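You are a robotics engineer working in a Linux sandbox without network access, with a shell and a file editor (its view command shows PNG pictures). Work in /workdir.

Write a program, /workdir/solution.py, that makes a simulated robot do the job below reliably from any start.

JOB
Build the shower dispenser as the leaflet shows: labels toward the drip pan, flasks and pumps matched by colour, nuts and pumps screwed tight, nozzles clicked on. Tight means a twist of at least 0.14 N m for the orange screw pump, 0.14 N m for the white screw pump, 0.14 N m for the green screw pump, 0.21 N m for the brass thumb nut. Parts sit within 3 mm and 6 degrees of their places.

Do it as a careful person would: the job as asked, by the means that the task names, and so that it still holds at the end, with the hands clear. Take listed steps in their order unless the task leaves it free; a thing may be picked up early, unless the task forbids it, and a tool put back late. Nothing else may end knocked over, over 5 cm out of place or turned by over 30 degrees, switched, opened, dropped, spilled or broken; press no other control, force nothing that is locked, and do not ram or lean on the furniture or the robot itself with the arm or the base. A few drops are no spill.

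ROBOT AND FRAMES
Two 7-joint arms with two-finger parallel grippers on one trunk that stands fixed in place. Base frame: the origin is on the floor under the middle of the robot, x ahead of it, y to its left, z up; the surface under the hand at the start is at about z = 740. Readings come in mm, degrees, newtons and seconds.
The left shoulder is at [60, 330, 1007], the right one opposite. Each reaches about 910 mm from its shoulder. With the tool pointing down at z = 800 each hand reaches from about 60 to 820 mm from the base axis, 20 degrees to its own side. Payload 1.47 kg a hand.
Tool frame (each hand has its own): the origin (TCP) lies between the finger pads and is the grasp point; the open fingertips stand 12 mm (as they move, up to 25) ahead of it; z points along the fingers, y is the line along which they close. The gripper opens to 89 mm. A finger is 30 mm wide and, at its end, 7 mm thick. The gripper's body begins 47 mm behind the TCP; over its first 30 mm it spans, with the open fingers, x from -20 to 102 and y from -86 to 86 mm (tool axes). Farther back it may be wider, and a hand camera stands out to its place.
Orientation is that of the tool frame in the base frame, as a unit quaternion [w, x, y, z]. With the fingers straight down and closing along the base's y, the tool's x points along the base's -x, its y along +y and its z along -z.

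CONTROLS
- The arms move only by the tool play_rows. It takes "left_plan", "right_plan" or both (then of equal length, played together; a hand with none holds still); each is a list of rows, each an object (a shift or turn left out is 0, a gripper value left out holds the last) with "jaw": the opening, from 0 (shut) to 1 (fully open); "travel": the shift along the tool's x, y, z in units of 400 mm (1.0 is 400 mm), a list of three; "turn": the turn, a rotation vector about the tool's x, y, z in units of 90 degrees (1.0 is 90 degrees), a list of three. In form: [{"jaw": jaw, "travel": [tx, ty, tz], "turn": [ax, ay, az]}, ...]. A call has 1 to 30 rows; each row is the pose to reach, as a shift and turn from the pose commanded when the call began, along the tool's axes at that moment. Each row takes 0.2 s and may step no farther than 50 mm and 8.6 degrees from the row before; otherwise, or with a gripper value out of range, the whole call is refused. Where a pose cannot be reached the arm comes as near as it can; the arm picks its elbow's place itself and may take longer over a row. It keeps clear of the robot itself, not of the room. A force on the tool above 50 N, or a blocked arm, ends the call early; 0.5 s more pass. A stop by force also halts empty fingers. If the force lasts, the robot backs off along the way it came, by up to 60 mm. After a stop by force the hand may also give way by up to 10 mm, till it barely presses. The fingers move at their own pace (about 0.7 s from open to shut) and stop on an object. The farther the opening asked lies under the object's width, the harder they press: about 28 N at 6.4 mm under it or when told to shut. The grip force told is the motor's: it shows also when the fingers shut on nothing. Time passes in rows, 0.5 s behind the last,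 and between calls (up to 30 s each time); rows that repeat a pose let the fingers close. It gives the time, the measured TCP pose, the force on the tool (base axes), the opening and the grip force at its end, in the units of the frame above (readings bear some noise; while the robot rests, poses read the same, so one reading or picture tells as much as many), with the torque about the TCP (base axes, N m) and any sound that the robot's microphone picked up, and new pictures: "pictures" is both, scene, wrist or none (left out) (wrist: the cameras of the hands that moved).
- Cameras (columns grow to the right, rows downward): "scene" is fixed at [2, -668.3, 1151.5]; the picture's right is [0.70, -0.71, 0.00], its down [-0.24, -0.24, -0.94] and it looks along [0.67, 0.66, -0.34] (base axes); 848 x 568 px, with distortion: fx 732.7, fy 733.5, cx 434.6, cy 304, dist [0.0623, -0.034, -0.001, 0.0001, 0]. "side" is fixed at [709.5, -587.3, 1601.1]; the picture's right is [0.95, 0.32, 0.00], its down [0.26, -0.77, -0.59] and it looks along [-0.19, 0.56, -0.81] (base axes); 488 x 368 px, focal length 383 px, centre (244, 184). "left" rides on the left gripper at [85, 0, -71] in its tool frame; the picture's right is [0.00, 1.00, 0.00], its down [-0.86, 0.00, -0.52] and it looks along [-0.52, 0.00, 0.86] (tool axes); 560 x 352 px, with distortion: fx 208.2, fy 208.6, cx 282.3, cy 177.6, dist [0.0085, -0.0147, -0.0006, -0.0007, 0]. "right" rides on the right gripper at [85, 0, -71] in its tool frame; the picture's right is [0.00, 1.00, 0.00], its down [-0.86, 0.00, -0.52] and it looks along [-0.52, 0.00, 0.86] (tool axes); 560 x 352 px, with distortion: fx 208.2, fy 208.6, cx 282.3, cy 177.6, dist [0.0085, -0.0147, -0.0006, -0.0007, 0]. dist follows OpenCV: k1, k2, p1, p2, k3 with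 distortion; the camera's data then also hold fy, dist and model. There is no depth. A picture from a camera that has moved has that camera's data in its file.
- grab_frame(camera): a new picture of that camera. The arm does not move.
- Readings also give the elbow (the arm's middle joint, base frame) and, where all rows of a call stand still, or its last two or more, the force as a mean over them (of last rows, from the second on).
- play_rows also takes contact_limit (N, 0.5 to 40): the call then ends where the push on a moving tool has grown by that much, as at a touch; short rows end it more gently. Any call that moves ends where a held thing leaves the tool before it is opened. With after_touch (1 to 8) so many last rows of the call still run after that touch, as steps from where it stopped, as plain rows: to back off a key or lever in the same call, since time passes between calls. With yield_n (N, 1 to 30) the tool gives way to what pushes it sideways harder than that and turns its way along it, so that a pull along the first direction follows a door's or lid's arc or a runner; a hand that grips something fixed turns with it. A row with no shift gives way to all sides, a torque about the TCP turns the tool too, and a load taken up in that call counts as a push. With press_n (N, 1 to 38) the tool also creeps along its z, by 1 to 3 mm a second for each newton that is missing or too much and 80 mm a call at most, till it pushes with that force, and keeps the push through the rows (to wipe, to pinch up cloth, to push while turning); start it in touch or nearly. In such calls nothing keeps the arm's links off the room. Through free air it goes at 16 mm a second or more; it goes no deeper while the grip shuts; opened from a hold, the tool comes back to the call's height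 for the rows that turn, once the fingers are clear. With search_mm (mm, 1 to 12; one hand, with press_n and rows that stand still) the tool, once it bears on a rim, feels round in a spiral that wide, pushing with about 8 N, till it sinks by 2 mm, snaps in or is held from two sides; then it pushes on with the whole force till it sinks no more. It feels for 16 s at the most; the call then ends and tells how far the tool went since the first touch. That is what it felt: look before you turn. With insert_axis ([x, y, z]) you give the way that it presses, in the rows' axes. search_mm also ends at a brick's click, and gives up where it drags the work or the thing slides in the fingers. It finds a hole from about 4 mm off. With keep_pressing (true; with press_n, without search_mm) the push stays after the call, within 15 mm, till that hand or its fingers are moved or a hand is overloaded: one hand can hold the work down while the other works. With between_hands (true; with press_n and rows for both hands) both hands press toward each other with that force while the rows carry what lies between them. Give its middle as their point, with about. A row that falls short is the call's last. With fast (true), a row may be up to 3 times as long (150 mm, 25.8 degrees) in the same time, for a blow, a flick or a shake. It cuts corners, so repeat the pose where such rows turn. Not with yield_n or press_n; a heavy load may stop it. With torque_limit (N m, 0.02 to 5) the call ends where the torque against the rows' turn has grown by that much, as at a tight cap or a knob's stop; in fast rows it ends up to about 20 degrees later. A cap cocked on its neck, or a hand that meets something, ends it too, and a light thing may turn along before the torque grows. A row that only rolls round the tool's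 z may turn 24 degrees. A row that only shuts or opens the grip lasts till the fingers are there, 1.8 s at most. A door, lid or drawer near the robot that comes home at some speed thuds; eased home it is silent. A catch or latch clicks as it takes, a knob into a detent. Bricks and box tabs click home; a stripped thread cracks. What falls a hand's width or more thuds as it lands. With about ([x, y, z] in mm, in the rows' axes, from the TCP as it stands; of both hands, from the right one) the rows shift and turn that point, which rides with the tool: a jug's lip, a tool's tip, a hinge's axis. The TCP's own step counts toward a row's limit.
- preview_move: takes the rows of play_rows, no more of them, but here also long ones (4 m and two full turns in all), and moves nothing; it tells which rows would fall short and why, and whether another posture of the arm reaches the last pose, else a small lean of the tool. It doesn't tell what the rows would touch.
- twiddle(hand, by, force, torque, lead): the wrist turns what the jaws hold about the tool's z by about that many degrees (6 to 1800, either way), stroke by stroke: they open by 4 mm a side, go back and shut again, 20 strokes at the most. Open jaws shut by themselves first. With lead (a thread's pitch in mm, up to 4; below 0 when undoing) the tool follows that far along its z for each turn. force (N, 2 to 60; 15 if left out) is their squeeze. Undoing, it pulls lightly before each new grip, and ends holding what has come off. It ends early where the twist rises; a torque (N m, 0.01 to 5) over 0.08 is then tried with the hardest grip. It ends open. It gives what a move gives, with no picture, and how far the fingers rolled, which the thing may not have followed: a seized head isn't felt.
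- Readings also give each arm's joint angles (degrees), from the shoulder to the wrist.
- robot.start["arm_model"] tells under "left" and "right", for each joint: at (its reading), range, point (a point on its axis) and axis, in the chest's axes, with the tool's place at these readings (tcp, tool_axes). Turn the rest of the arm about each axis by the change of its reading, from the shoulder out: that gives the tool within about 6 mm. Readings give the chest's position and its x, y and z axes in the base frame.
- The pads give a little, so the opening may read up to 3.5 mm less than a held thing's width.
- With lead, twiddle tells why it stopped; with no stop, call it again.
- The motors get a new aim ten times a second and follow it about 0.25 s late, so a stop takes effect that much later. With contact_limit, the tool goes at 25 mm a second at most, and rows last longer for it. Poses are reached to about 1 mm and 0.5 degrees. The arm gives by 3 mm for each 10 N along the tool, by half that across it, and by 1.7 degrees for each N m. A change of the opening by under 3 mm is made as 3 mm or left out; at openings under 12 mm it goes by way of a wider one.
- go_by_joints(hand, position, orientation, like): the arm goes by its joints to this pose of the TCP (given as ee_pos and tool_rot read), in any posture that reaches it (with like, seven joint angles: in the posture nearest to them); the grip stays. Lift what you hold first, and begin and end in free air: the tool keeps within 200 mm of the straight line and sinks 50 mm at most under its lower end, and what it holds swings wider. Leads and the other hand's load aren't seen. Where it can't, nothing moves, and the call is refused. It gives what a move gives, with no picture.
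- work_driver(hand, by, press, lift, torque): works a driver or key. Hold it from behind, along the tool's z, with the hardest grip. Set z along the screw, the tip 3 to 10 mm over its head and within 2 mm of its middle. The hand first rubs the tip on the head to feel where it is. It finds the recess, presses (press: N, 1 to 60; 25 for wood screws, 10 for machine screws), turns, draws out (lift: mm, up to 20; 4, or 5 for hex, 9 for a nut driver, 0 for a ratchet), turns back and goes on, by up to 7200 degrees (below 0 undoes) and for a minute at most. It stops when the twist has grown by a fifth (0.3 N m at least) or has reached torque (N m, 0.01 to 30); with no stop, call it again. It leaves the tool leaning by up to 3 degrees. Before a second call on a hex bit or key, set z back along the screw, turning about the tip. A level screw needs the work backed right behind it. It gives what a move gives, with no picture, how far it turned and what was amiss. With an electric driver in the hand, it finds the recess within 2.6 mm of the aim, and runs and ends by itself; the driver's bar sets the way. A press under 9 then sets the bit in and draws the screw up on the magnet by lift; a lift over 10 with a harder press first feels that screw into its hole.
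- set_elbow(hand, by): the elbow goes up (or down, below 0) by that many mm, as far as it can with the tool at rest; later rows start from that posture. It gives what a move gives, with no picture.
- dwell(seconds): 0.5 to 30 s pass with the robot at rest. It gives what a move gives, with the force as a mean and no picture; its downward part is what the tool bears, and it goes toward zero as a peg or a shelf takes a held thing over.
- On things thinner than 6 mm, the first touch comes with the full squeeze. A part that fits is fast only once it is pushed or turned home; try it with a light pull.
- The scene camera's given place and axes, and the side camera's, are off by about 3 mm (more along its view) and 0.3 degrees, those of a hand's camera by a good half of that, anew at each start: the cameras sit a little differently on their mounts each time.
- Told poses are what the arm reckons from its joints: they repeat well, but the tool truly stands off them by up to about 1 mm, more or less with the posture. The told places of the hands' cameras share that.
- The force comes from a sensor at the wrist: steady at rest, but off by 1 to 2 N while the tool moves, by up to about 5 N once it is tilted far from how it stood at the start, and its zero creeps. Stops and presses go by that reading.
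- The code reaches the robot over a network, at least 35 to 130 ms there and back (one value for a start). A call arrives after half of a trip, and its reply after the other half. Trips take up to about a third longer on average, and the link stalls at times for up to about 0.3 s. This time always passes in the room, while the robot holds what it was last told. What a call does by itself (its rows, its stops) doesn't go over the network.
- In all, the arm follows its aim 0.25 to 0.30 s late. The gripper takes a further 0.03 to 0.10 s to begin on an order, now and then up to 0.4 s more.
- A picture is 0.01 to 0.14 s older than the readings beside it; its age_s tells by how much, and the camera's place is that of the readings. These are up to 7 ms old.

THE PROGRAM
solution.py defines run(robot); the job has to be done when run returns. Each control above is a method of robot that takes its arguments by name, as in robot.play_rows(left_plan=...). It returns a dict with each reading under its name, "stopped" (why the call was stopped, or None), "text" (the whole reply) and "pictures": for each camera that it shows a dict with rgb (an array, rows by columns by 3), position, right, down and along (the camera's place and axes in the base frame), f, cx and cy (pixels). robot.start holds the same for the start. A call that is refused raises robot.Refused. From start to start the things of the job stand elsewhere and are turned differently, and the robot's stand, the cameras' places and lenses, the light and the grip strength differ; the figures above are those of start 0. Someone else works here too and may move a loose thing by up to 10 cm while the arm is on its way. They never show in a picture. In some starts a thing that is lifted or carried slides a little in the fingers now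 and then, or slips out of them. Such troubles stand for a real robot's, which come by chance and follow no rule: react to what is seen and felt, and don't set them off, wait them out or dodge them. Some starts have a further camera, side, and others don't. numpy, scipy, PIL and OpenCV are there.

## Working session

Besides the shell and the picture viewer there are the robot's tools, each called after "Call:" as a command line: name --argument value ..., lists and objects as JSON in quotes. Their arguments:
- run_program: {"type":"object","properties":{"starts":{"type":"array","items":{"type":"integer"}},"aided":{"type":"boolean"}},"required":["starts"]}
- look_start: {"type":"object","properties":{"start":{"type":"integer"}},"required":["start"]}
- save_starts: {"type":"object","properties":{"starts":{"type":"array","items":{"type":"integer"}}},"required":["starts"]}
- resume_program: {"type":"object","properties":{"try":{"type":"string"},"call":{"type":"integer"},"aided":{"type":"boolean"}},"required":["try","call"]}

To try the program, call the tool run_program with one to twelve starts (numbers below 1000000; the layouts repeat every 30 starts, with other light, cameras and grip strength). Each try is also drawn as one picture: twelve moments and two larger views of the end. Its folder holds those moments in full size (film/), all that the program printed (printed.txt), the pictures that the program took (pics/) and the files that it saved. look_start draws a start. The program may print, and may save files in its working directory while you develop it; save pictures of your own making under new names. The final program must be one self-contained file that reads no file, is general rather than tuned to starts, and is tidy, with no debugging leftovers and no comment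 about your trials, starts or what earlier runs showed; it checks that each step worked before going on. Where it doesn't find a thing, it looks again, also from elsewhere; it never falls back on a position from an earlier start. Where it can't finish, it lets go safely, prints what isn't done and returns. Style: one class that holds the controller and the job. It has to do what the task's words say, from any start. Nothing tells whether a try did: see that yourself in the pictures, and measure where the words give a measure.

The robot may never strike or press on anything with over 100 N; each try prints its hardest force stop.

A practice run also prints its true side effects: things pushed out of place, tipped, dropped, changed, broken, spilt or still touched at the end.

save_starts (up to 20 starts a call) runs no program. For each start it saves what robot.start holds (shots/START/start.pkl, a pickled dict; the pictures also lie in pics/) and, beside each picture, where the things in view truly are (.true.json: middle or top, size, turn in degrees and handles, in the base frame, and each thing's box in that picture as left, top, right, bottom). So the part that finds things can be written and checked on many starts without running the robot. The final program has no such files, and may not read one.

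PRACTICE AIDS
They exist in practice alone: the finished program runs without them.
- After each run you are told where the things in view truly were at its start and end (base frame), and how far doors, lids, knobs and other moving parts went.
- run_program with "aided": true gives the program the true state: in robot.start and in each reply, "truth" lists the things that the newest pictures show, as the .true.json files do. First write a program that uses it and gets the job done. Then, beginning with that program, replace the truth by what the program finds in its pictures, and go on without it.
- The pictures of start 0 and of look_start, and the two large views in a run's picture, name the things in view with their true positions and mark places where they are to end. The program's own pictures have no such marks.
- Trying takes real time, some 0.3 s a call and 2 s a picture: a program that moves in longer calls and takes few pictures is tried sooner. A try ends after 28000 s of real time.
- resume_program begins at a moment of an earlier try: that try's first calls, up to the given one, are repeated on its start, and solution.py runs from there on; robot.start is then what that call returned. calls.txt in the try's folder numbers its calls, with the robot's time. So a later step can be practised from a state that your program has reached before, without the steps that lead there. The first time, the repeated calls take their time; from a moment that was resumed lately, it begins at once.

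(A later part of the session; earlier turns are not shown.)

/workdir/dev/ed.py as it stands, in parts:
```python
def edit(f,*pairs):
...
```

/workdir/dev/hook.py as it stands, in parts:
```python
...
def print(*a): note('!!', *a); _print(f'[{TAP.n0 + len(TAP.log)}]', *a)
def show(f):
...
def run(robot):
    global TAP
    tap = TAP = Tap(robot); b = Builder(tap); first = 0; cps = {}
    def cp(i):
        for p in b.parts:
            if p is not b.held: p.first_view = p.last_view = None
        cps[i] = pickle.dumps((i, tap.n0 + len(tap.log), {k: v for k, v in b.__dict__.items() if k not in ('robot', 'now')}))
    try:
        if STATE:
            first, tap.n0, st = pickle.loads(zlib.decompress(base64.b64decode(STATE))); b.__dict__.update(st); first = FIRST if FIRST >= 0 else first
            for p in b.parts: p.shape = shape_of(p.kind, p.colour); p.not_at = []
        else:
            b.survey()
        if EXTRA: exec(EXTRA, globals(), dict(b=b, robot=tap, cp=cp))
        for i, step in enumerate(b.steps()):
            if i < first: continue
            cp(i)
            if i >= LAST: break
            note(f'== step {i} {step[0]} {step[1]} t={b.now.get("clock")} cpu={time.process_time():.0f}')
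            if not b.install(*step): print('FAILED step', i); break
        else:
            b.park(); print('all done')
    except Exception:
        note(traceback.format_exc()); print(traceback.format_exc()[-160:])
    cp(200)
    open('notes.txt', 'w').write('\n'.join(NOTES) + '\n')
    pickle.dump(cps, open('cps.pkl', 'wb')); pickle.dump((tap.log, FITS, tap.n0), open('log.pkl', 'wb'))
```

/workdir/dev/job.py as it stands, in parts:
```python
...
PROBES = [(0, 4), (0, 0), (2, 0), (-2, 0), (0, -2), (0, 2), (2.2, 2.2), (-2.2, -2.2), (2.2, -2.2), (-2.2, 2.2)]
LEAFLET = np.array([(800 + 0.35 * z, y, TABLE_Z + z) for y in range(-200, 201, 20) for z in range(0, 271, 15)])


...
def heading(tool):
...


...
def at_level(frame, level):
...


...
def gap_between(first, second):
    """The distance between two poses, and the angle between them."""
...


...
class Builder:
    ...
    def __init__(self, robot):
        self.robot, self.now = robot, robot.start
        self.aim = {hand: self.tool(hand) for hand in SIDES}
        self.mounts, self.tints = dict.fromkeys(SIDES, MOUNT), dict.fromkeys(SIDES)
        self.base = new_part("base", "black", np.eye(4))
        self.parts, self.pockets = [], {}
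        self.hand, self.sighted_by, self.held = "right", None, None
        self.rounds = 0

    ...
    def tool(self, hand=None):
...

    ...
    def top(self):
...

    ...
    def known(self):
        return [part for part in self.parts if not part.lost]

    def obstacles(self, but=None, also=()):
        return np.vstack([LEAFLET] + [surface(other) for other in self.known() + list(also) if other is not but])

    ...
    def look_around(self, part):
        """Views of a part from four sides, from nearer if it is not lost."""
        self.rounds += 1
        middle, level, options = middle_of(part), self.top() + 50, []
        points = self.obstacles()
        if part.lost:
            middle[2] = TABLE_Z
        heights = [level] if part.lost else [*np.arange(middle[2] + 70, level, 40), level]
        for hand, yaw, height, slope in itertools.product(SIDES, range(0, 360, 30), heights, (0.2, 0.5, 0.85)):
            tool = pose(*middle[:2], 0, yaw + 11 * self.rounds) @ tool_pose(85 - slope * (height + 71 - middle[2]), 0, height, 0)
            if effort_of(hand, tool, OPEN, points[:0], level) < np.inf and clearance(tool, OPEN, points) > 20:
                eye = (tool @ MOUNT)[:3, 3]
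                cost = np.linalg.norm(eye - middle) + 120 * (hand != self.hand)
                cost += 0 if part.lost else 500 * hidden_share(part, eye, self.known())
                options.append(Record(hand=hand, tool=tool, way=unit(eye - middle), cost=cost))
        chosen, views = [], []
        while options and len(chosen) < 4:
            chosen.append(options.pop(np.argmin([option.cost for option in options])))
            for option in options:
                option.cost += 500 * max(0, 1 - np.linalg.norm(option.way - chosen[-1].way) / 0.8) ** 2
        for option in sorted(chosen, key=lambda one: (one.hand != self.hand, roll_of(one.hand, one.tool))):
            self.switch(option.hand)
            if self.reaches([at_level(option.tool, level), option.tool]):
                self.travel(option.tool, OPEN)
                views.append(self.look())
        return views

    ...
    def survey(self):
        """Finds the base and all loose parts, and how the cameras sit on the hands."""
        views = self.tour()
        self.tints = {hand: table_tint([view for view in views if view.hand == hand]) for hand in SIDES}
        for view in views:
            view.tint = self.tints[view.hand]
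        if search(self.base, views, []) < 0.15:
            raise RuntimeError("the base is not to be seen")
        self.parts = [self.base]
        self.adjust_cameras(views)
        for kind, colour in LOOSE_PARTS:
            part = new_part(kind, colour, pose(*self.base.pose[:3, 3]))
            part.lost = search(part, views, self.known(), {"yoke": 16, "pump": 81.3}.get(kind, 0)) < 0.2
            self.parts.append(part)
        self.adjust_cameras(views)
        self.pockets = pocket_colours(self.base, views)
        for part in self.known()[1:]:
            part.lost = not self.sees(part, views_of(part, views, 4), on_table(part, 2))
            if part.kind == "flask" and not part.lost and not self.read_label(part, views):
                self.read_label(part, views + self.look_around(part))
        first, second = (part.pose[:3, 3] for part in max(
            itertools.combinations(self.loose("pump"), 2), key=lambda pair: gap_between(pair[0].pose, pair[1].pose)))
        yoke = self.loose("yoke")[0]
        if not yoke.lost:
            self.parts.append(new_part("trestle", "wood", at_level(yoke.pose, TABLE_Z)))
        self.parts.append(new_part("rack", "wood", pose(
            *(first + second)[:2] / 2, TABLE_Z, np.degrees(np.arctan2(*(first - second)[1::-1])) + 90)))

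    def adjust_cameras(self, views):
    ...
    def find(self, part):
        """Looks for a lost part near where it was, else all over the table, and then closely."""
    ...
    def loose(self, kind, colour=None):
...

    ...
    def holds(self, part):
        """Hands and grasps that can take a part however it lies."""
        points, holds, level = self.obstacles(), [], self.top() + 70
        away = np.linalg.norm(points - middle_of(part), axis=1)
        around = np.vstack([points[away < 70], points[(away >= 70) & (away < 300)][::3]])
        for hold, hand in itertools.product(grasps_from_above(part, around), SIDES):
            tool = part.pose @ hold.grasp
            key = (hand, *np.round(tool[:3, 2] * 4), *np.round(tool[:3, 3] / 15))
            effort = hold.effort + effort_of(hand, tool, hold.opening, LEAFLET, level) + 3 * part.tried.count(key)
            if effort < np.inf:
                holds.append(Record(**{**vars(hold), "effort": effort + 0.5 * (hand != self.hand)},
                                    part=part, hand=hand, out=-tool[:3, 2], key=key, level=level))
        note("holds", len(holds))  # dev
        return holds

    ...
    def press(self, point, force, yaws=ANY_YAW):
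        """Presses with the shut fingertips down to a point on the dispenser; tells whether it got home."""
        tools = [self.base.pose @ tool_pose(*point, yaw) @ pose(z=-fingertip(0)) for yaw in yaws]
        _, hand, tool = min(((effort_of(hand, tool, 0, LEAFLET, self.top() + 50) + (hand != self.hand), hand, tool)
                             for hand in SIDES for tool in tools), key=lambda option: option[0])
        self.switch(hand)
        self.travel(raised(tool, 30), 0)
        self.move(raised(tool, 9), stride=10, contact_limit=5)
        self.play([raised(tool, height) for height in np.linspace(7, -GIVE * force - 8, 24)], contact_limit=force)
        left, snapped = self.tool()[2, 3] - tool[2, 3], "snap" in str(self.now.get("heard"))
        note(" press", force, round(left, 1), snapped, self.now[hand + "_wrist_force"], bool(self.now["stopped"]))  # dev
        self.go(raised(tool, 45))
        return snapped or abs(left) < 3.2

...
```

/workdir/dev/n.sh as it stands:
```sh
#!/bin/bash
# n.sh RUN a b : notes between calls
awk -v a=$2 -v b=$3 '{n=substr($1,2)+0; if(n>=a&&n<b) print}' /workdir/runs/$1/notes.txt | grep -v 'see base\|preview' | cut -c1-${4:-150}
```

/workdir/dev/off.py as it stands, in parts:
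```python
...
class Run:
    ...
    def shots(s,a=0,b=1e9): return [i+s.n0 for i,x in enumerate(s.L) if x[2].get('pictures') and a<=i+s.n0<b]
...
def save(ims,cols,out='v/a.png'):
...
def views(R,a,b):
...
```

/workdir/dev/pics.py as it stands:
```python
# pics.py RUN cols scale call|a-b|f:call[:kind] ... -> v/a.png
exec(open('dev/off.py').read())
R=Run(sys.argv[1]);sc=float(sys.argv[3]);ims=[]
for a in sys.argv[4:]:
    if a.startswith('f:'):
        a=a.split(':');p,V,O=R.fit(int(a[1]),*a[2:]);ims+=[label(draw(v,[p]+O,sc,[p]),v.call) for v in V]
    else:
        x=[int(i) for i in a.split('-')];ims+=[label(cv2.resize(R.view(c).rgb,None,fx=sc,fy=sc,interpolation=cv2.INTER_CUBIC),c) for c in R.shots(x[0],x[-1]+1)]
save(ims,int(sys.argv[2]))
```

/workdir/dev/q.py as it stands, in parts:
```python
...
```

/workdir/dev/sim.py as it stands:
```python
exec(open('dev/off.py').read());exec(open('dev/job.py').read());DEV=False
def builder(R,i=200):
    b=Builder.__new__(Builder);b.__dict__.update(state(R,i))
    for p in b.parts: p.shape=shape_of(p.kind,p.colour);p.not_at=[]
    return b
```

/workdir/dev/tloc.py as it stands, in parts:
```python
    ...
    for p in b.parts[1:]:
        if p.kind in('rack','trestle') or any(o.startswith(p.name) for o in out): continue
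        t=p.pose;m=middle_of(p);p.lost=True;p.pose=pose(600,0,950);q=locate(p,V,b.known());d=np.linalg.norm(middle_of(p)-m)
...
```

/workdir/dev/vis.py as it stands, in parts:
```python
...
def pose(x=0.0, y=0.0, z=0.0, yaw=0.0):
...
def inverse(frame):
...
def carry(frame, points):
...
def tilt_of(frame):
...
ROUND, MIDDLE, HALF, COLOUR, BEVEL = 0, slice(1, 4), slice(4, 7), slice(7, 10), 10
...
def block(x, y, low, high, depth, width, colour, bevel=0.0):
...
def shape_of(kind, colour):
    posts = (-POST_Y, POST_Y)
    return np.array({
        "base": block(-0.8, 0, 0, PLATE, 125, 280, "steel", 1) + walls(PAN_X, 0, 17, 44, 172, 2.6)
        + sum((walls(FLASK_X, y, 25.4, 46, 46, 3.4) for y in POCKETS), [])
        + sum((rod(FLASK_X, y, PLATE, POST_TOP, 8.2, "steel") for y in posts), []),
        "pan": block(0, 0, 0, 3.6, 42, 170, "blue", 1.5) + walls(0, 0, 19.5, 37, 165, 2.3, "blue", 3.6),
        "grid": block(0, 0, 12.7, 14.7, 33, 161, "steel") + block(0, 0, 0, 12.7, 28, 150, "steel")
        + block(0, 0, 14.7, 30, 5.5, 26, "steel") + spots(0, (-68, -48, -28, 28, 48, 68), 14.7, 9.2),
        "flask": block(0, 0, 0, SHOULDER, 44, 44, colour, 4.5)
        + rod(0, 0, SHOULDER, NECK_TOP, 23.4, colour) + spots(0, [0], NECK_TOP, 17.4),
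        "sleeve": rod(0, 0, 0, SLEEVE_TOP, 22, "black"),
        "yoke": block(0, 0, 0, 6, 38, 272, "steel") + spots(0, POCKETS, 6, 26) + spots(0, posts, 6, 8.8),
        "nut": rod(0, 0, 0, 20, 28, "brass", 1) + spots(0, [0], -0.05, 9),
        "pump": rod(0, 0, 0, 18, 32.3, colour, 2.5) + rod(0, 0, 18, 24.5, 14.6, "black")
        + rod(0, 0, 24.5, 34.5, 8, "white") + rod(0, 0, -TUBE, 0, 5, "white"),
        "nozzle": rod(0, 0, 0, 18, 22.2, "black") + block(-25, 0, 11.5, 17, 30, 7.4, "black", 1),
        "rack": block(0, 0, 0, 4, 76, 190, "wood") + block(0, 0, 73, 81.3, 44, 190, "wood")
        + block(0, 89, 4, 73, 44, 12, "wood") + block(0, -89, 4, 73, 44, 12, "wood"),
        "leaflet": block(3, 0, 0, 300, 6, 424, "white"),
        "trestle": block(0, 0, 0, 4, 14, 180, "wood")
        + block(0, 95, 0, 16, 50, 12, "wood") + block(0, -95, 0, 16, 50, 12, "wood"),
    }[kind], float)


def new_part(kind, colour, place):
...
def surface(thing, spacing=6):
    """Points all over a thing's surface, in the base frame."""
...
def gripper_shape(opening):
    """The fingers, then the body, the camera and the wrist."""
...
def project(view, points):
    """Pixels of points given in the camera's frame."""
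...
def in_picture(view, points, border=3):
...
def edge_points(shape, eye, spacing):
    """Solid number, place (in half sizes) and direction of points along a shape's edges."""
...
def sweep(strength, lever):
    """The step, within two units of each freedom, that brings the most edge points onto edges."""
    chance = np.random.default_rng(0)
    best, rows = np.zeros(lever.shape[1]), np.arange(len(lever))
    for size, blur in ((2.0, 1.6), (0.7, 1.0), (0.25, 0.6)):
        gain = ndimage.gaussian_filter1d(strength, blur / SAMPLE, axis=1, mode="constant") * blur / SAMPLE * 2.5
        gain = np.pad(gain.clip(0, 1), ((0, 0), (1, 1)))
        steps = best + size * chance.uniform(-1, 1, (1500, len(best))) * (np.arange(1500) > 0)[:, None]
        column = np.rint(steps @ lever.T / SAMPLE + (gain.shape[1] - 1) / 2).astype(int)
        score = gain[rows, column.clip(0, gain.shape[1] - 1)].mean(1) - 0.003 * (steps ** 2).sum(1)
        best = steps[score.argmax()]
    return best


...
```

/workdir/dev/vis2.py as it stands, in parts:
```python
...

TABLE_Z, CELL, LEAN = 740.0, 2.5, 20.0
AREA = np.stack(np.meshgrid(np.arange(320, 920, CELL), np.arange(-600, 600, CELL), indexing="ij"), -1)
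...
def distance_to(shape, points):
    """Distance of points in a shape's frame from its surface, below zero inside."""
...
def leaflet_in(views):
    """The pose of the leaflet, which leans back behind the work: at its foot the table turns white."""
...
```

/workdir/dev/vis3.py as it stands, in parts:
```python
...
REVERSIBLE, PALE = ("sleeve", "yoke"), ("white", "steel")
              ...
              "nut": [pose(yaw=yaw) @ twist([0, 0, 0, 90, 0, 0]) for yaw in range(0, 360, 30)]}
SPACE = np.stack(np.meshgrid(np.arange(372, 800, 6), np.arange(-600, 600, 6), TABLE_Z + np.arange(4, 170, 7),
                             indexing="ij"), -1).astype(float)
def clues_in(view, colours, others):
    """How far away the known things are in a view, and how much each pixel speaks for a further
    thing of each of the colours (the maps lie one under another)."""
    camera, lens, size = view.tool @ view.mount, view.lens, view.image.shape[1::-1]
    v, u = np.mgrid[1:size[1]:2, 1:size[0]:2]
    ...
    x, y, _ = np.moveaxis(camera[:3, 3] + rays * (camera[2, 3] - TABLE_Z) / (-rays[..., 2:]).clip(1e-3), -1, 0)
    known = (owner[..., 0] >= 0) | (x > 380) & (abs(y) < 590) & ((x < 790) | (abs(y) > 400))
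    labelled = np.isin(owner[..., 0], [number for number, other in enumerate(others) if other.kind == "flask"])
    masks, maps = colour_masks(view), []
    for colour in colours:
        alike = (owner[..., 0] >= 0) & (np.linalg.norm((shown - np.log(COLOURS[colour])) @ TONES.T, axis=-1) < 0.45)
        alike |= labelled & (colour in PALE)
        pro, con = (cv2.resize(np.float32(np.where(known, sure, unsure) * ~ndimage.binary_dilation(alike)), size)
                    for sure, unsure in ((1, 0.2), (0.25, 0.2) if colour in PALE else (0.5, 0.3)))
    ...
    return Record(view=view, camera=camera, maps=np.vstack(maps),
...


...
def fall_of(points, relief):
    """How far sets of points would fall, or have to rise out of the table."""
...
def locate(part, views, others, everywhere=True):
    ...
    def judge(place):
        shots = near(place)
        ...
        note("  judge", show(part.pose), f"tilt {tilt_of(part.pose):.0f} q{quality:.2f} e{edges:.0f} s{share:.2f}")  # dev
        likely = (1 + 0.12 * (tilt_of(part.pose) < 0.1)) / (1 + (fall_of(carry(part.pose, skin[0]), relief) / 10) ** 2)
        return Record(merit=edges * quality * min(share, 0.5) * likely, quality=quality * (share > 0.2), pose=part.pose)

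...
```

View /workdir/v/a.png

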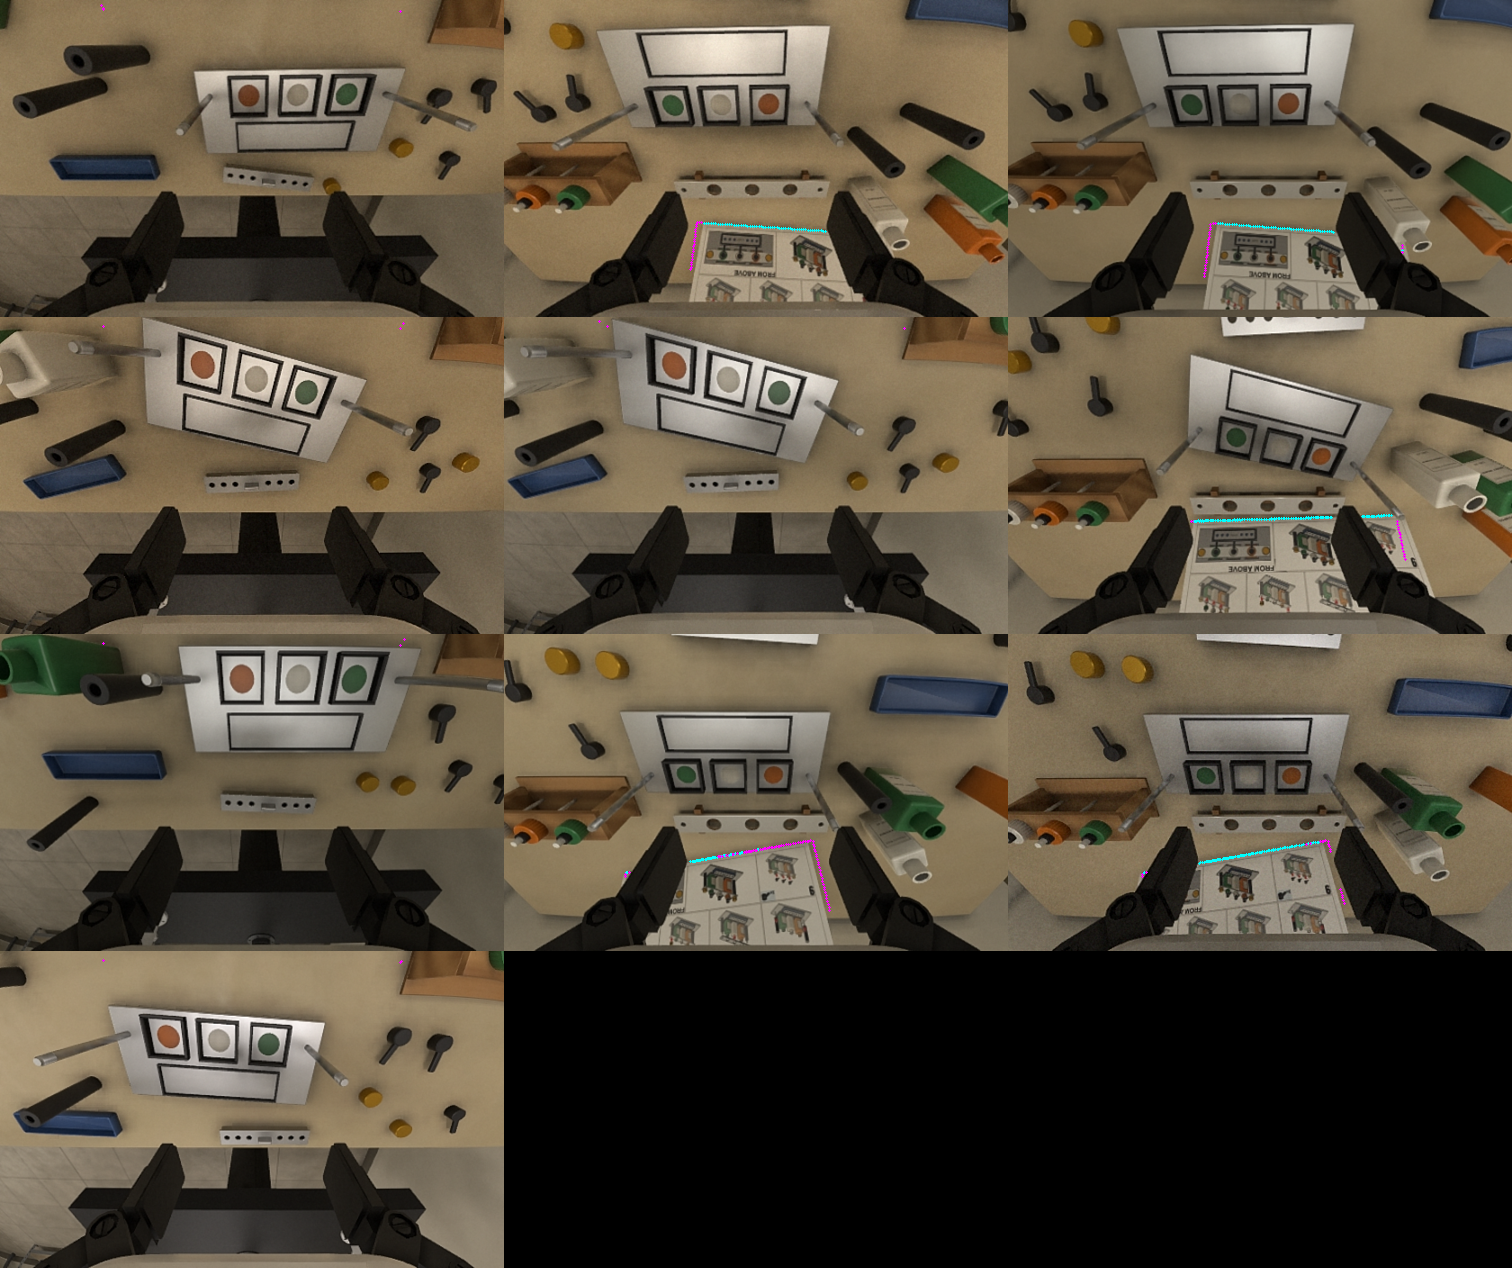

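```bash
cd /workdir && cat > dev/e1.py <<'E'
exec(open('dev/ed.py').read())
edit('vis.py','block(3, 0, 0, 300, 6, 424, "white")','block(0, 0, 0, 330, 10, 436, "white")')
edit('vis2.py','740.0, 2.5, 20.0','740.0, 2.5, 45.0')
edit('vis3.py','''(x > 380) & (abs(y) < 590) & ((x < 790) | (abs(y) > 400))
    labelled = np.isin(owner[..., 0], [number for number, other in enumerate(others) if other.kind == "flask"])
''','''(380 < x) & (x < 900) & (abs(y) < 590)
    kinds = np.array([other.kind for other in others] + ["table"])[owner[..., 0]]
''','''        alike |= labelled & (colour in PALE)
''','''        alike |= (kinds == "leaflet") | (kinds == "flask") & (colour in PALE)
''','np.arange(372, 800, 6)','np.arange(372, 830, 6)',
'''        likely = (1 + 0.12 * (tilt_of(part.pose) < 0.1)) / (1 + (fall_of(carry(part.pose, skin[0]), relief) / 10) ** 2)
''','''        tilt, fall = tilt_of(part.pose), fall_of(carry(part.pose, skin[0]), relief)
        likely = (1 + 0.12 * (tilt < 0.1) - 0.7 * (part.kind == "pan" and tilt > 120)) / (1 + (fall / 10) ** 2)
''')
edit('job.py','''LEAFLET = np.array([(800 + 0.35 * z, y, TABLE_Z + z) for y in range(-200, 201, 20) for z in range(0, 271, 15)])
''','''NOTHING = np.zeros((0, 3))
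''',
'self.parts, self.pockets = [], {}','self.parts, self.fixtures, self.pockets = [], [], {}',
'return [part for part in self.parts if not part.lost]','return [part for part in self.parts + self.fixtures if not part.lost]',
'np.vstack([LEAFLET] + [surface(other) for other in self.known() + list(also) if other is not but])','np.vstack([surface(other) for other in self.known() + list(also) if other is not but])',
'points[:0]','NOTHING','hold.opening, LEAFLET, level','hold.opening, NOTHING, level','tool, 0, LEAFLET, self.top()','tool, 0, NOTHING, self.top()',
'''        first, second = (part.pose[:3, 3] for part in max(
            itertools.combinations(self.loose("pump"), 2), key=lambda pair: gap_between(pair[0].pose, pair[1].pose)))
        yoke = self.loose("yoke")[0]
        if not yoke.lost:
            self.parts.append(new_part("trestle", "wood", at_level(yoke.pose, TABLE_Z)))
        self.parts.append(new_part("rack", "wood", pose(
            *(first + second)[:2] / 2, TABLE_Z, np.degrees(np.arctan2(*(first - second)[1::-1])) + 90)))
''','''        self.fixtures = [new_part("leaflet", "white", leaflet_in(views))]
        self.add_holders()

    def add_holders(self):
        """The trestle stands under the yoke and the rack under the pumps."""
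        for part in self.parts:
            if part.lost:
                self.find(part)
        pumps = [part.pose[:2, 3] for part in self.loose("pump")]
        x, y = max((first - second for first, second in itertools.combinations(pumps, 2)), key=np.linalg.norm)
        self.fixtures += [new_part("trestle", "wood", at_level(self.loose("yoke")[0].pose, TABLE_Z)),
                          new_part("rack", "wood", pose(*np.mean(pumps, 0), TABLE_Z, np.degrees(np.arctan2(-x, y))))]
''')
edit('hook.py',"p.not_at = []","p.not_at = []; b.__dict__.setdefault('fixtures', [])")
edit('sim.py',"    return b","    if not hasattr(b,'fixtures'): b.fixtures=[new_part('leaflet','white',leaflet_in(views(R,0,60)[:12]))] if not R.n0 else []\n    return b")
E
python3 dev/e1.py; grep -n 'LEAFLET' dev/*.py | grep -v 'e1.py\|job_old\|q.py'; sed -i "s/if p.kind in('rack','trestle') or any/if p.kind not in('flask','pump','pan','yoke') or any/" dev/tloc.py; export OMP_NUM_THREADS=1 OPENBLAS_NUM_THREADS=1; (timeout 500 python3 dev/tloc.py 019_start39 & timeout 500 python3 dev/tloc.py 019_start36; wait); python3 dev/build.py
```

```text
019_start39 orange flask 0.1/0/0 q0.75; green flask 0.0/0/-0 q0.62; pan 1.2/0/-0 q0.67; yoke 1.2/0/0 q0.81; white flask 0.0/0/0 q0.55; orange pump 0.6/0/0 q0.71; green pump 0.6/0/0 q0.83; white pump 0.1/0/0 q0.76
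019_start36 orange flask 0.0/0/-0 q0.81; green flask 0.0/0/-0 q0.72; pan 0.1/0/0 q0.79; yoke 0.1/0/-0 q0.84; white flask 0.0/0/-0 q0.48; orange pump 1.0/0/-0 q0.73; green pump 1.1/0/-0 q0.84; white pump 0.9/0/-0 q0.79
```

Call:
run_program --starts '[44,45,46,47]'

```text
start 44: the program ran to its end; ended at 1668 s after 588 calls; force stops 0; side effects: none; picture: runs/021_start44/film.png
truly, at the start (base frame, mm): dispenser base middle [540.0, -33.0, 809.0], turned -89.0 degrees; square shampoo flask middle [568.0, 383.0, 803.0], turned -94.0 degrees; square conditioner flask middle [700.0, 211.0, 803.0], turned -103.0 degrees; square body wash flask middle [590.0, 176.0, 803.0], turned -84.0 degrees; yoke plate middle [715.0, 0.0, 759.0], turned -90.0 degrees; post sleeve middle [558.0, 233.0, 793.0], turned -66.0 degrees; post sleeve middle [604.0, 290.0, 793.0], turned -64.0 degrees; blue drip pan middle [467.0, 251.0, 750.0], turned -83.0 degrees; drip grid middle [424.0, -73.0, 755.0], turned -99.0 degrees; orange screw pump middle [670.0, -300.0, 803.0], turned -90.0 degrees; black nozzle middle [563.0, -246.0, 749.0], turned -129.0 degrees; white screw pump middle [670.0, -360.0, 803.0], turned -90.0 degrees; black nozzle middle [571.0, -301.0, 749.0], turned -82.0 degrees; green screw pump middle [670.0, -240.0, 803.0], turned -90.0 degrees; black nozzle middle [491.0, -395.0, 749.0], turned -101.0 degrees; brass thumb nut middle [464.0, -232.0, 750.0], turned -85.0 degrees
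truly, at the end (base frame, mm): dispenser base middle [540.0, -33.0, 809.0], turned -89.0 degrees; square shampoo flask middle [568.0, 36.0, 815.0], turned -89.0 degrees; square conditioner flask middle [570.0, -32.0, 815.0], turned -89.0 degrees; square body wash flask middle [571.0, -101.0, 815.0], turned -89.0 degrees; yoke plate middle [569.0, -33.0, 861.0], turned -89.0 degrees; post sleeve middle [572.0, -155.0, 805.0], turned -19.0 degrees; post sleeve middle [567.0, 89.0, 805.0], turned -33.0 degrees; blue drip pan middle [507.0, -33.0, 762.0], turned -89.0 degrees; drip grid middle [507.0, -33.0, 771.0], turned -89.0 degrees; orange screw pump middle [568.0, 36.0, 848.0], turned -74.0 degrees; black nozzle middle [554.0, 35.0, 900.0], turned -89.0 degrees; white screw pump middle [570.0, -32.0, 848.0], turned -44.0 degrees; black nozzle middle [555.0, -33.0, 900.0], turned -89.0 degrees; green screw pump middle [571.0, -101.0, 848.0], turned -73.0 degrees; black nozzle middle [557.0, -101.0, 900.0], turned -89.0 degrees; brass thumb nut middle [572.0, -155.0, 874.0], turned -94.0 degrees
[588] all done

start 45: the program ran to its end; ended at 2931 s after 1159 calls; force stops 0; side effects: none; picture: runs/021_start45/film.png
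truly, at the start (base frame, mm): dispenser base middle [538.0, -32.0, 809.0], turned -88.0 degrees; square shampoo flask middle [760.0, 272.0, 803.0], turned -112.0 degrees; square conditioner flask middle [666.0, 232.0, 803.0], turned -94.0 degrees; square body wash flask middle [776.0, 192.0, 803.0], turned -97.0 degrees; yoke plate middle [715.0, 0.0, 759.0], turned -90.0 degrees; post sleeve middle [563.0, 175.0, 793.0], turned -122.0 degrees; post sleeve middle [527.0, 329.0, 793.0], turned -125.0 degrees; blue drip pan middle [457.0, 245.0, 750.0], turned -101.0 degrees; drip grid middle [418.0, 6.0, 755.0], turned -100.0 degrees; orange screw pump middle [670.0, -300.0, 803.0], turned -90.0 degrees; black nozzle middle [571.0, -243.0, 749.0], turned -133.0 degrees; white screw pump middle [670.0, -360.0, 803.0], turned -90.0 degrees; black nozzle middle [555.0, -298.0, 749.0], turned -95.0 degrees; green screw pump middle [670.0, -240.0, 803.0], turned -90.0 degrees; black nozzle middle [463.0, -363.0, 749.0], turned -53.0 degrees; brass thumb nut middle [418.0, -215.0, 750.0], turned -79.0 degrees
truly, at the end (base frame, mm): dispenser base middle [538.0, -32.0, 809.0], turned -88.0 degrees; square shampoo flask middle [565.0, 37.0, 815.0], turned -88.0 degrees; square conditioner flask middle [567.0, -31.0, 815.0], turned -89.0 degrees; square body wash flask middle [569.0, -99.0, 815.0], turned -89.0 degrees; yoke plate middle [567.0, -32.0, 861.0], turned -88.0 degrees; post sleeve middle [564.0, 91.0, 805.0], turned -76.0 degrees; post sleeve middle [570.0, -153.0, 805.0], turned -92.0 degrees; blue drip pan middle [505.0, -33.0, 762.0], turned -89.0 degrees; drip grid middle [506.0, -32.0, 771.0], turned -88.0 degrees; orange screw pump middle [565.0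, 37.0, 848.0], turned -73.0 degrees; black nozzle middle [551.0, 37.0, 900.0], turned -88.0 degrees; white screw pump middle [567.0, -31.0, 848.0], turned -44.0 degrees; black nozzle middle [555.0, -100.0, 900.0], turned -87.0 degrees; green screw pump middle [569.0, -99.0, 848.0], turned -74.0 degrees; black nozzle middle [553.0, -31.0, 900.0], turned -89.0 degrees; brass thumb nut middle [564.0, 91.0, 874.0], turned -54.0 degrees
[580] Trying again: the nozzle slipped out of the fingers.
[624] Trying again: the nozzle did not come between the fingers.
[669] Trying again: the nozzle did not come between the fingers.
[715] Trying again: the nozzle did not come between the fingers.
[759] Trying again: the nozzle did not come between the fingers.
[805] Trying again: the nozzle did not come between the fingers.
[850] Trying again: the nozzle did not come between the fingers.
[945] Trying again: the nozzle does not stand yet.
[1022] Trying again: the nozzle slipped out of the fingers.
[1159] all done

start 46: the program ran to its end; ended at 1882 s after 669 calls; force stops 0; side effects: none; picture: runs/021_start46/film.png
truly, at the start (base frame, mm): dispenser base middle [594.0, 22.0, 809.0], turned -88.0 degrees; square shampoo flask middle [571.0, 365.0, 803.0], turned -55.0 degrees; square conditioner flask middle [673.0, 233.0, 803.0], turned -101.0 degrees; square body wash flask middle [759.0, 286.0, 803.0], turned -76.0 degrees; yoke plate middle [715.0, 0.0, 759.0], turned -90.0 degrees; post sleeve middle [598.0, 203.0, 793.0], turned -84.0 degrees; post sleeve middle [551.0, 304.0, 793.0], turned -116.0 degrees; blue drip pan middle [444.0, 225.0, 750.0], turned -68.0 degrees; drip grid middle [460.0, -101.0, 755.0], turned -86.0 degrees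; orange screw pump middle [670.0, -300.0, 803.0], turned -90.0 degrees; black nozzle middle [548.0, -258.0, 749.0], turned -92.0 degrees; white screw pump middle [670.0, -360.0, 803.0], turned -90.0 degrees; black nozzle middle [415.0, -269.0, 749.0], turned -97.0 degrees; green screw pump middle [670.0, -240.0, 803.0], turned -90.0 degrees; black nozzle middle [546.0, -369.0, 749.0], turned -106.0 degrees; brass thumb nut middle [456.0, -221.0, 750.0], turned -92.0 degrees
truly, at the end (base frame, mm): dispenser base middle [593.0, 22.0, 809.0], turned -88.0 degrees; square shampoo flask middle [620.0, 91.0, 815.0], turned -88.0 degrees; square conditioner flask middle [623.0, 24.0, 815.0], turned -88.0 degrees; square body wash flask middle [625.0, -45.0, 815.0], turned -88.0 degrees; yoke plate middle [623.0, 24.0, 861.0], turned -88.0 degrees; post sleeve middle [627.0, -99.0, 805.0], turned -42.0 degrees; post sleeve middle [618.0, 145.0, 805.0], turned -89.0 degrees; blue drip pan middle [560.0, 20.0, 762.0], turned -88.0 degrees; drip grid middle [561.0, 21.0, 771.0], turned -88.0 degrees; orange screw pump middle [620.0, 91.0, 848.0], turned -43.0 degrees; black nozzle middle [609.0, 23.0, 900.0], turned -88.0 degrees; white screw pump middle [623.0, 24.0, 848.0], turned -57.0 degrees; black nozzle middle [606.0, 90.0, 900.0], turned -87.0 degrees; green screw pump middle [625.0, -45.0, 848.0], turned -73.0 degrees; black nozzle middle [611.0, -45.0, 900.0], turned -89.0 degrees; brass thumb nut middle [618.0, 145.0, 874.0], turned -86.0 degrees
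[68] Trying again: the grid slipped out of the fingers.
[669] all done

start 47: the program ran to its end; ended at 1848 s after 656 calls; force stops 0; side effects: none; picture: runs/021_start47/film.png
truly, at the start (base frame, mm): dispenser base middle [609.0, -27.0, 809.0], turned -92.0 degrees; square shampoo flask middle [743.0, 345.0, 803.0], turned -84.0 degrees; square conditioner flask middle [753.0, 208.0, 803.0], turned -104.0 degrees; square body wash flask middle [628.0, 247.0, 803.0], turned -125.0 degrees; yoke plate middle [715.0, 0.0, 759.0], turned -90.0 degrees; post sleeve middle [559.0, 183.0, 793.0], turned -103.0 degrees; post sleeve middle [569.0, 330.0, 793.0], turned -109.0 degrees; blue drip pan middle [473.0, 297.0, 750.0], turned -77.0 degrees; drip grid middle [420.0, 28.0, 755.0], turned -99.0 degrees; orange screw pump middle [670.0, -300.0, 803.0], turned -90.0 degrees; black nozzle middle [578.0, -228.0, 749.0], turned -117.0 degrees; white screw pump middle [670.0, -360.0, 803.0], turned -90.0 degrees; black nozzle middle [449.0, -299.0, 749.0], turned -91.0 degrees; green screw pump middle [670.0, -240.0, 803.0], turned -90.0 degrees; black nozzle middle [496.0, -387.0, 749.0], turned -117.0 degrees; brass thumb nut middle [490.0, -121.0, 750.0], turned -125.0 degrees
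truly, at the end (base frame, mm): dispenser base middle [608.0, -27.0, 809.0], turned -92.0 degrees; square shampoo flask middle [641.0, 39.0, 815.0], turned -92.0 degrees; square conditioner flask middle [638.0, -28.0, 815.0], turned -92.0 degrees; square body wash flask middle [635.0, -96.0, 815.0], turned -93.0 degrees; yoke plate middle [638.0, -28.0, 861.0], turned -93.0 degrees; post sleeve middle [643.0, 94.0, 805.0], turned -61.0 degrees; post sleeve middle [633.0, -150.0, 805.0], turned -82.0 degrees; blue drip pan middle [576.0, -26.0, 762.0], turned -92.0 degrees; drip grid middle [576.0, -26.0, 771.0], turned -92.0 degrees; orange screw pump middle [641.0, 39.0, 848.0], turned -32.0 degrees; black nozzle middle [626.0, 40.0, 900.0], turned -93.0 degrees; white screw pump middle [638.0, -28.0, 848.0], turned -47.0 degrees; black nozzle middle [621.0, -95.0, 900.0], turned -92.0 degrees; green screw pump middle [635.0, -96.0, 848.0], turned -77.0 degrees; black nozzle middle [623.0, -27.0, 900.0], turned -92.0 degrees; brass thumb nut middle [642.0, 94.0, 874.0], turned -110.0 degrees
[656] all done
```

```bash
cd /workdir && mkdir -p bak2 && cp dev/{vis,vis2,vis3,job,hook}.py bak2/
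dev/n.sh 021_start45 570 1100 | grep -v 'judge\|spot\| see \|lower\|slide' | sed 's/np.float64//g' | cut -c1-150 | head -70
```

```text
[570] plan ('right', 0, 180) 4.7
[577]  grip 22.7 (0.0 0.0 -0.2|-0.0 -0.1 -0.2)
[579]  convey [ 30  87 160 163 180]
[580] heard thud [ 568.7 -170.2  931.4]
[580] SLIP from (569.4 -300.4 740.1|0.0 0.0 -5.2) at (568.8 -170.2 903.3|0.0 -0.2 -0.8) to (568.7 -99.4 920.4|0.1 -0.2 1.6) stopped in row 9 (right ha
[580] !! Trying again: the nozzle slipped out of the fingers.
[613] found the nozzle (611.9 -210.9 750.9|37.6 100.7 107.6) 87 [ 617.61 -204.04  751.44] 0.76
[613] holds 21
[615] plan ('right', (0.0), (0.0), (-4.0), (41.0), (-14.0), (51.0)) 24.0
[615] lay (474.0 -325.0 750.5|69.2 -69.3 -69.2) 90 tilts 3 1
[622]  grip 24.8 (-0.0 -0.9 -30.7|-0.1 -0.1 -0.1)
[624] !! Trying again: the nozzle did not come between the fingers.
[659] found the nozzle (611.8 -210.8 751.2|39.1 100.9 108.3) 87 [ 617.51 -203.93  751.7 ] 0.73
[659] holds 21
[660] plan ('right', (-0.0), (1.0), (-4.0), (41.0), (-13.0), (52.0)) 25.1
[660] lay (474.0 -325.0 750.8|73.3 -66.6 -73.3) 90 tilts 10 2
[667]  grip 24.8 (0.5 -0.3 -6.4|0.3 0.5 0.2)
[669] !! Trying again: the nozzle did not come between the fingers.
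[704] found the nozzle (611.9 -210.9 751.5|39.3 100.5 108.5) 87 [ 617.72 -203.98  752.07] 0.76
[704] holds 25
[706] plan ('right', (0.0), (0.0), (-4.0), (41.0), (-13.0), (51.0)) 24.9
[706] lay (474.0 -325.0 751.1|61.3 -74.0 -61.3) 90 tilts 3 8
[713]  grip 25.6 (0.6 -0.6 -33.2|0.2 -0.0 -0.1)
[715] !! Trying again: the nozzle did not come between the fingers.
[749] found the nozzle (611.8 -210.8 751.0|38.8 101.4 107.5) 87 [ 617.6  -203.85  751.42] 0.76
[749] holds 18
[750] plan ('right', (0.0), (0.0), (-4.0), (41.0), (-14.0), (51.0)) 27.1
[750] lay (474.0 -325.0 750.7|66.4 -71.1 -66.4) 90 tilts 3 2
[757]  grip 24.8 (-0.9 -0.5 -30.6|-0.1 -0.1 -0.0)
[759] !! Trying again: the nozzle did not come between the fingers.
[794] found the nozzle (611.4 -210.9 750.8|37.3 98.0 111.1) 84 [ 617.06 -204.    751.75] 0.73
[794] holds 21
[796] plan ('right', (-0.0), (1.0), (-4.0), (41.0), (-14.0), (52.0)) 25.9
[796] lay (474.0 -325.0 751.0|61.6 -73.9 -61.6) 90 tilts 12 18
[803]  grip 25.6 (0.4 -0.1 -5.6|0.0 0.3 -0.0)
[805] !! Trying again: the nozzle did not come between the fingers.
[839] found the nozzle (611.9 -210.9 751.2|38.9 101.0 108.2) 87 [ 617.62 -204.    751.71] 0.77
[839] holds 23
[841] plan ('right', (-0.0), (1.0), (-4.0), (41.0), (-13.0), (51.0)) 28.4
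[841] lay (474.0 -325.0 758.6|52.6 -78.4 -52.6) 90 tilts 10 30
[848]  grip 24.8 (0.8 0.2 -9.6|0.1 0.2 -0.1)
[850] !! Trying again: the nozzle did not come between the fingers.
[885] found the nozzle (611.6 -210.7 751.5|37.6 101.0 106.7) 87 [ 617.37 -203.86  751.95] 0.79
[885] holds 23
[887] plan ('right', (2.0), (3.0), (-2.0), (40.0), (-15.0), (51.0)) 29.1
[887] lay (484.5 -307.7 752.7|30.8 -117.8 -103.6) 97 tilts 60 50
[895]  grip 21.1 (-0.1 0.2 0.0|-0.2 -0.1 0.0)
[897]  convey [90 90 90 90]
[945] found the nozzle (487.5 -307.2 751.2|19.8 -105.2 -105.0) 87 [ 482.82 -299.5   751.69] 0.84
[945] !! Trying again: the nozzle does not stand yet.
[945] holds 221
[947] plan ('right', (-1.0), (-0.0), (-4.0), (33.0), (-19.0), (51.0)) 13.0
[947] lay (467.1 -303.6 744.8|9.5 -35.3 -146.4) 27 tilts 10 60
[955]  grip 51.5 (0.7 -0.2 0.1|0.2 -0.1 0.0)
[957]  convey [31 35 35]
[1005] found the nozzle (469.6 -309.3 740.0|-0.0 -0.0 -153.4) 0 [ 469.62 -309.25  749.  ] 0.71
[1007] plan ('right', 0, 0) 3.9
[1019]  grip 22.7 (-0.3 -0.1 0.6|-0.2 -0.1 0.2)
[1021]  convey [ 30  30  64 110 160 163 180]
[1022] SLIP from (470.2 -309.7 739.9|-0.0 -0.0 -153.8) at (497.9 -250.8 803.0|-0.2 -0.0 -110.1) to (568.8 -99.2 920.5|0.1 -0.2 1.6) stopped in row 7 (
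[1022] !! Trying again: the nozzle slipped out of the fingers.
[1058] found the nozzle (443.7 -307.8 752.1|0.8 -118.7 -115.6) 91 [ 442.07 -298.95  751.97] 0.84
[1058] holds 258
[1060] plan ('right', (-1.0), (-0.0), (-4.0), (31.0), (-19.0), (51.0)) 13.5
[1060] lay (467.3 -304.0 745.4|10.7 -39.8 -145.4) 31 tilts 10 60
[1068]  grip 51.5 (0.4 -0.8 0.2|0.0 0.1 -0.1)
[1070]  convey [31 34 35 35]
```

```bash
cd /workdir && cat > dev/q.py <<'E'
exec(open('dev/sim.py').read())
R=Run('021_start45');b=builder(R,15);K=[p for p in b.known() if not(p.kind=='nozzle' and p.seat is None)]
for c in(620,621,665,666,711,712,801,802,846,847):
    n,k,r=R.L[c];b.now=r;T=b.tool('right');F=np.array(r['right_wrist_force']);M=np.array(r['right_ft_torque'])
    G=gripper_shape(r['right_grip_width']);ds=[(distance_to(G,L:=carry(inverse(T),surface(p,3))),L,p.name) for p in K];d,L,nm=min(ds,key=lambda x:x[0].min())
    print(c,str(r['stopped'])[:22],T[:3,3].round(),'hd',round(heading(T)),'F',T[:3,:3].T@F,'M',T[:3,:3].T@M,nm,d.min().round(1),L[d.argmin()].round())
E
python3 dev/q.py; python3 dev/pics.py 021_start45 2 1.3 617-620 610-612
```

```text
620 stopped in row 1 (righ [ 616. -206.  802.] hd 140 F [-0.26  0.66  0.66] M [0.11 0.04 0.01] the rack 9.2 [ 25. -23. -15.]
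621 stopped in row 1 (righ [ 616. -206.  802.] hd 140 F [-0.24  0.36  0.48] M [0.05 0.03 0.02] the rack 9.2 [ 25. -23. -18.]
665 stopped in row 1 (righ [ 614. -203.  781.] hd 139 F [-1.07  2.03 -0.43] M [0.19 0.09 0.04] the rack 4.2 [ 20. -24. -44.]
666 stopped in row 1 (righ [ 614. -203.  780.] hd 139 F [-0.23  0.24  0.84] M [0.06 0.05 0.02] the rack 4.4 [ 20. -24. -43.]
711 stopped in row 1 (righ [ 613. -203.  802.] hd 140 F [-0.19  0.54 -0.14] M [ 0.08 -0.03 -0.01] the yoke 11.8 [-41. -17. -60.]
712 stopped in row 1 (righ [ 613. -203.  802.] hd 140 F [ 0.64 -0.05 -0.5 ] M [ 0.03 -0.12  0.04] the yoke 11.9 [-41. -17. -60.]
801 stopped in row 1 (righ [ 613. -204.  780.] hd 140 F [-0.33  0.84  0.17] M [0.13 0.04 0.  ] the rack 5.0 [ 21. -27. -43.]
802 stopped in row 1 (righ [ 613. -204.  780.] hd 140 F [0.15 0.4  1.05] M [ 0.07 -0.01  0.02] the rack 5.2 [ 21. -27. -43.]
846 stopped in row 1 (righ [ 614. -204.  781.] hd 139 F [-0.97  0.99  0.22] M [0.1  0.09 0.02] the rack 4.1 [ 20. -24. -43.]
847 stopped in row 1 (righ [ 614. -204.  781.] hd 139 F [-0.83  1.15  0.28] M [0.1  0.1  0.05] the rack 4.0 [ 20. -24. -43.]
```

View /workdir/v/a.png

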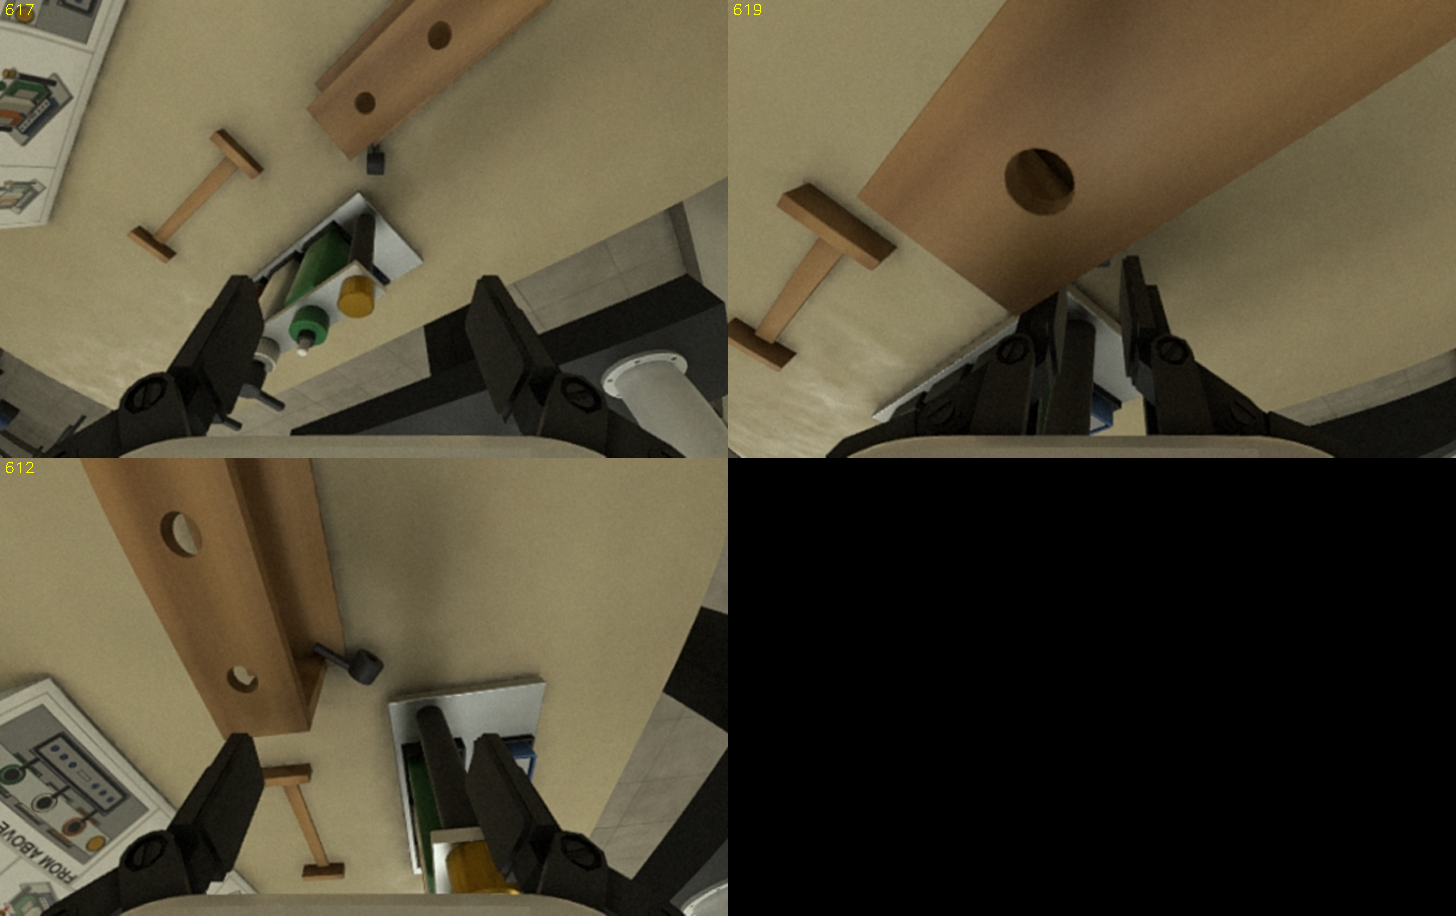

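```bash
cd /workdir && cat > dev/q.py <<'E'
exec(open('dev/sim.py').read())
R=Run('021_start45');b=builder(R,15);ims=[]
for c in (612,617,619,R.shots(590,612)[-1]):
    v=views(R,c,c+1)[0];im=cv2.resize(v.rgb,None,fx=1.4,fy=1.4,interpolation=cv2.INTER_CUBIC);cam=inverse(v.tool@v.mount)
    for p in b.fixtures[1:]:
        n,pl,_=edge_points(p.shape,np.array([0,1e3,0]),3);L=carry(cam@p.pose,p.shape[n,MIDDLE]+pl*p.shape[n,HALF])
        for u in project(v,L[in_picture(v,L)]): cv2.circle(im,tuple((u*1.4+.2).round().astype(int)),1,(0,255,255),-1)
    ims.append(im)
save(ims,2);print([show(p.pose) for p in b.fixtures])
E
python3 dev/q.py
```

```text
['(854.0 -20.0 740.0|-2.4 45.0 5.7)', '(715.4 0.1 740.0|0.0 0.0 -0.0)', '(670.7 -300.1 740.0|0.0 0.0 0.0)']
```

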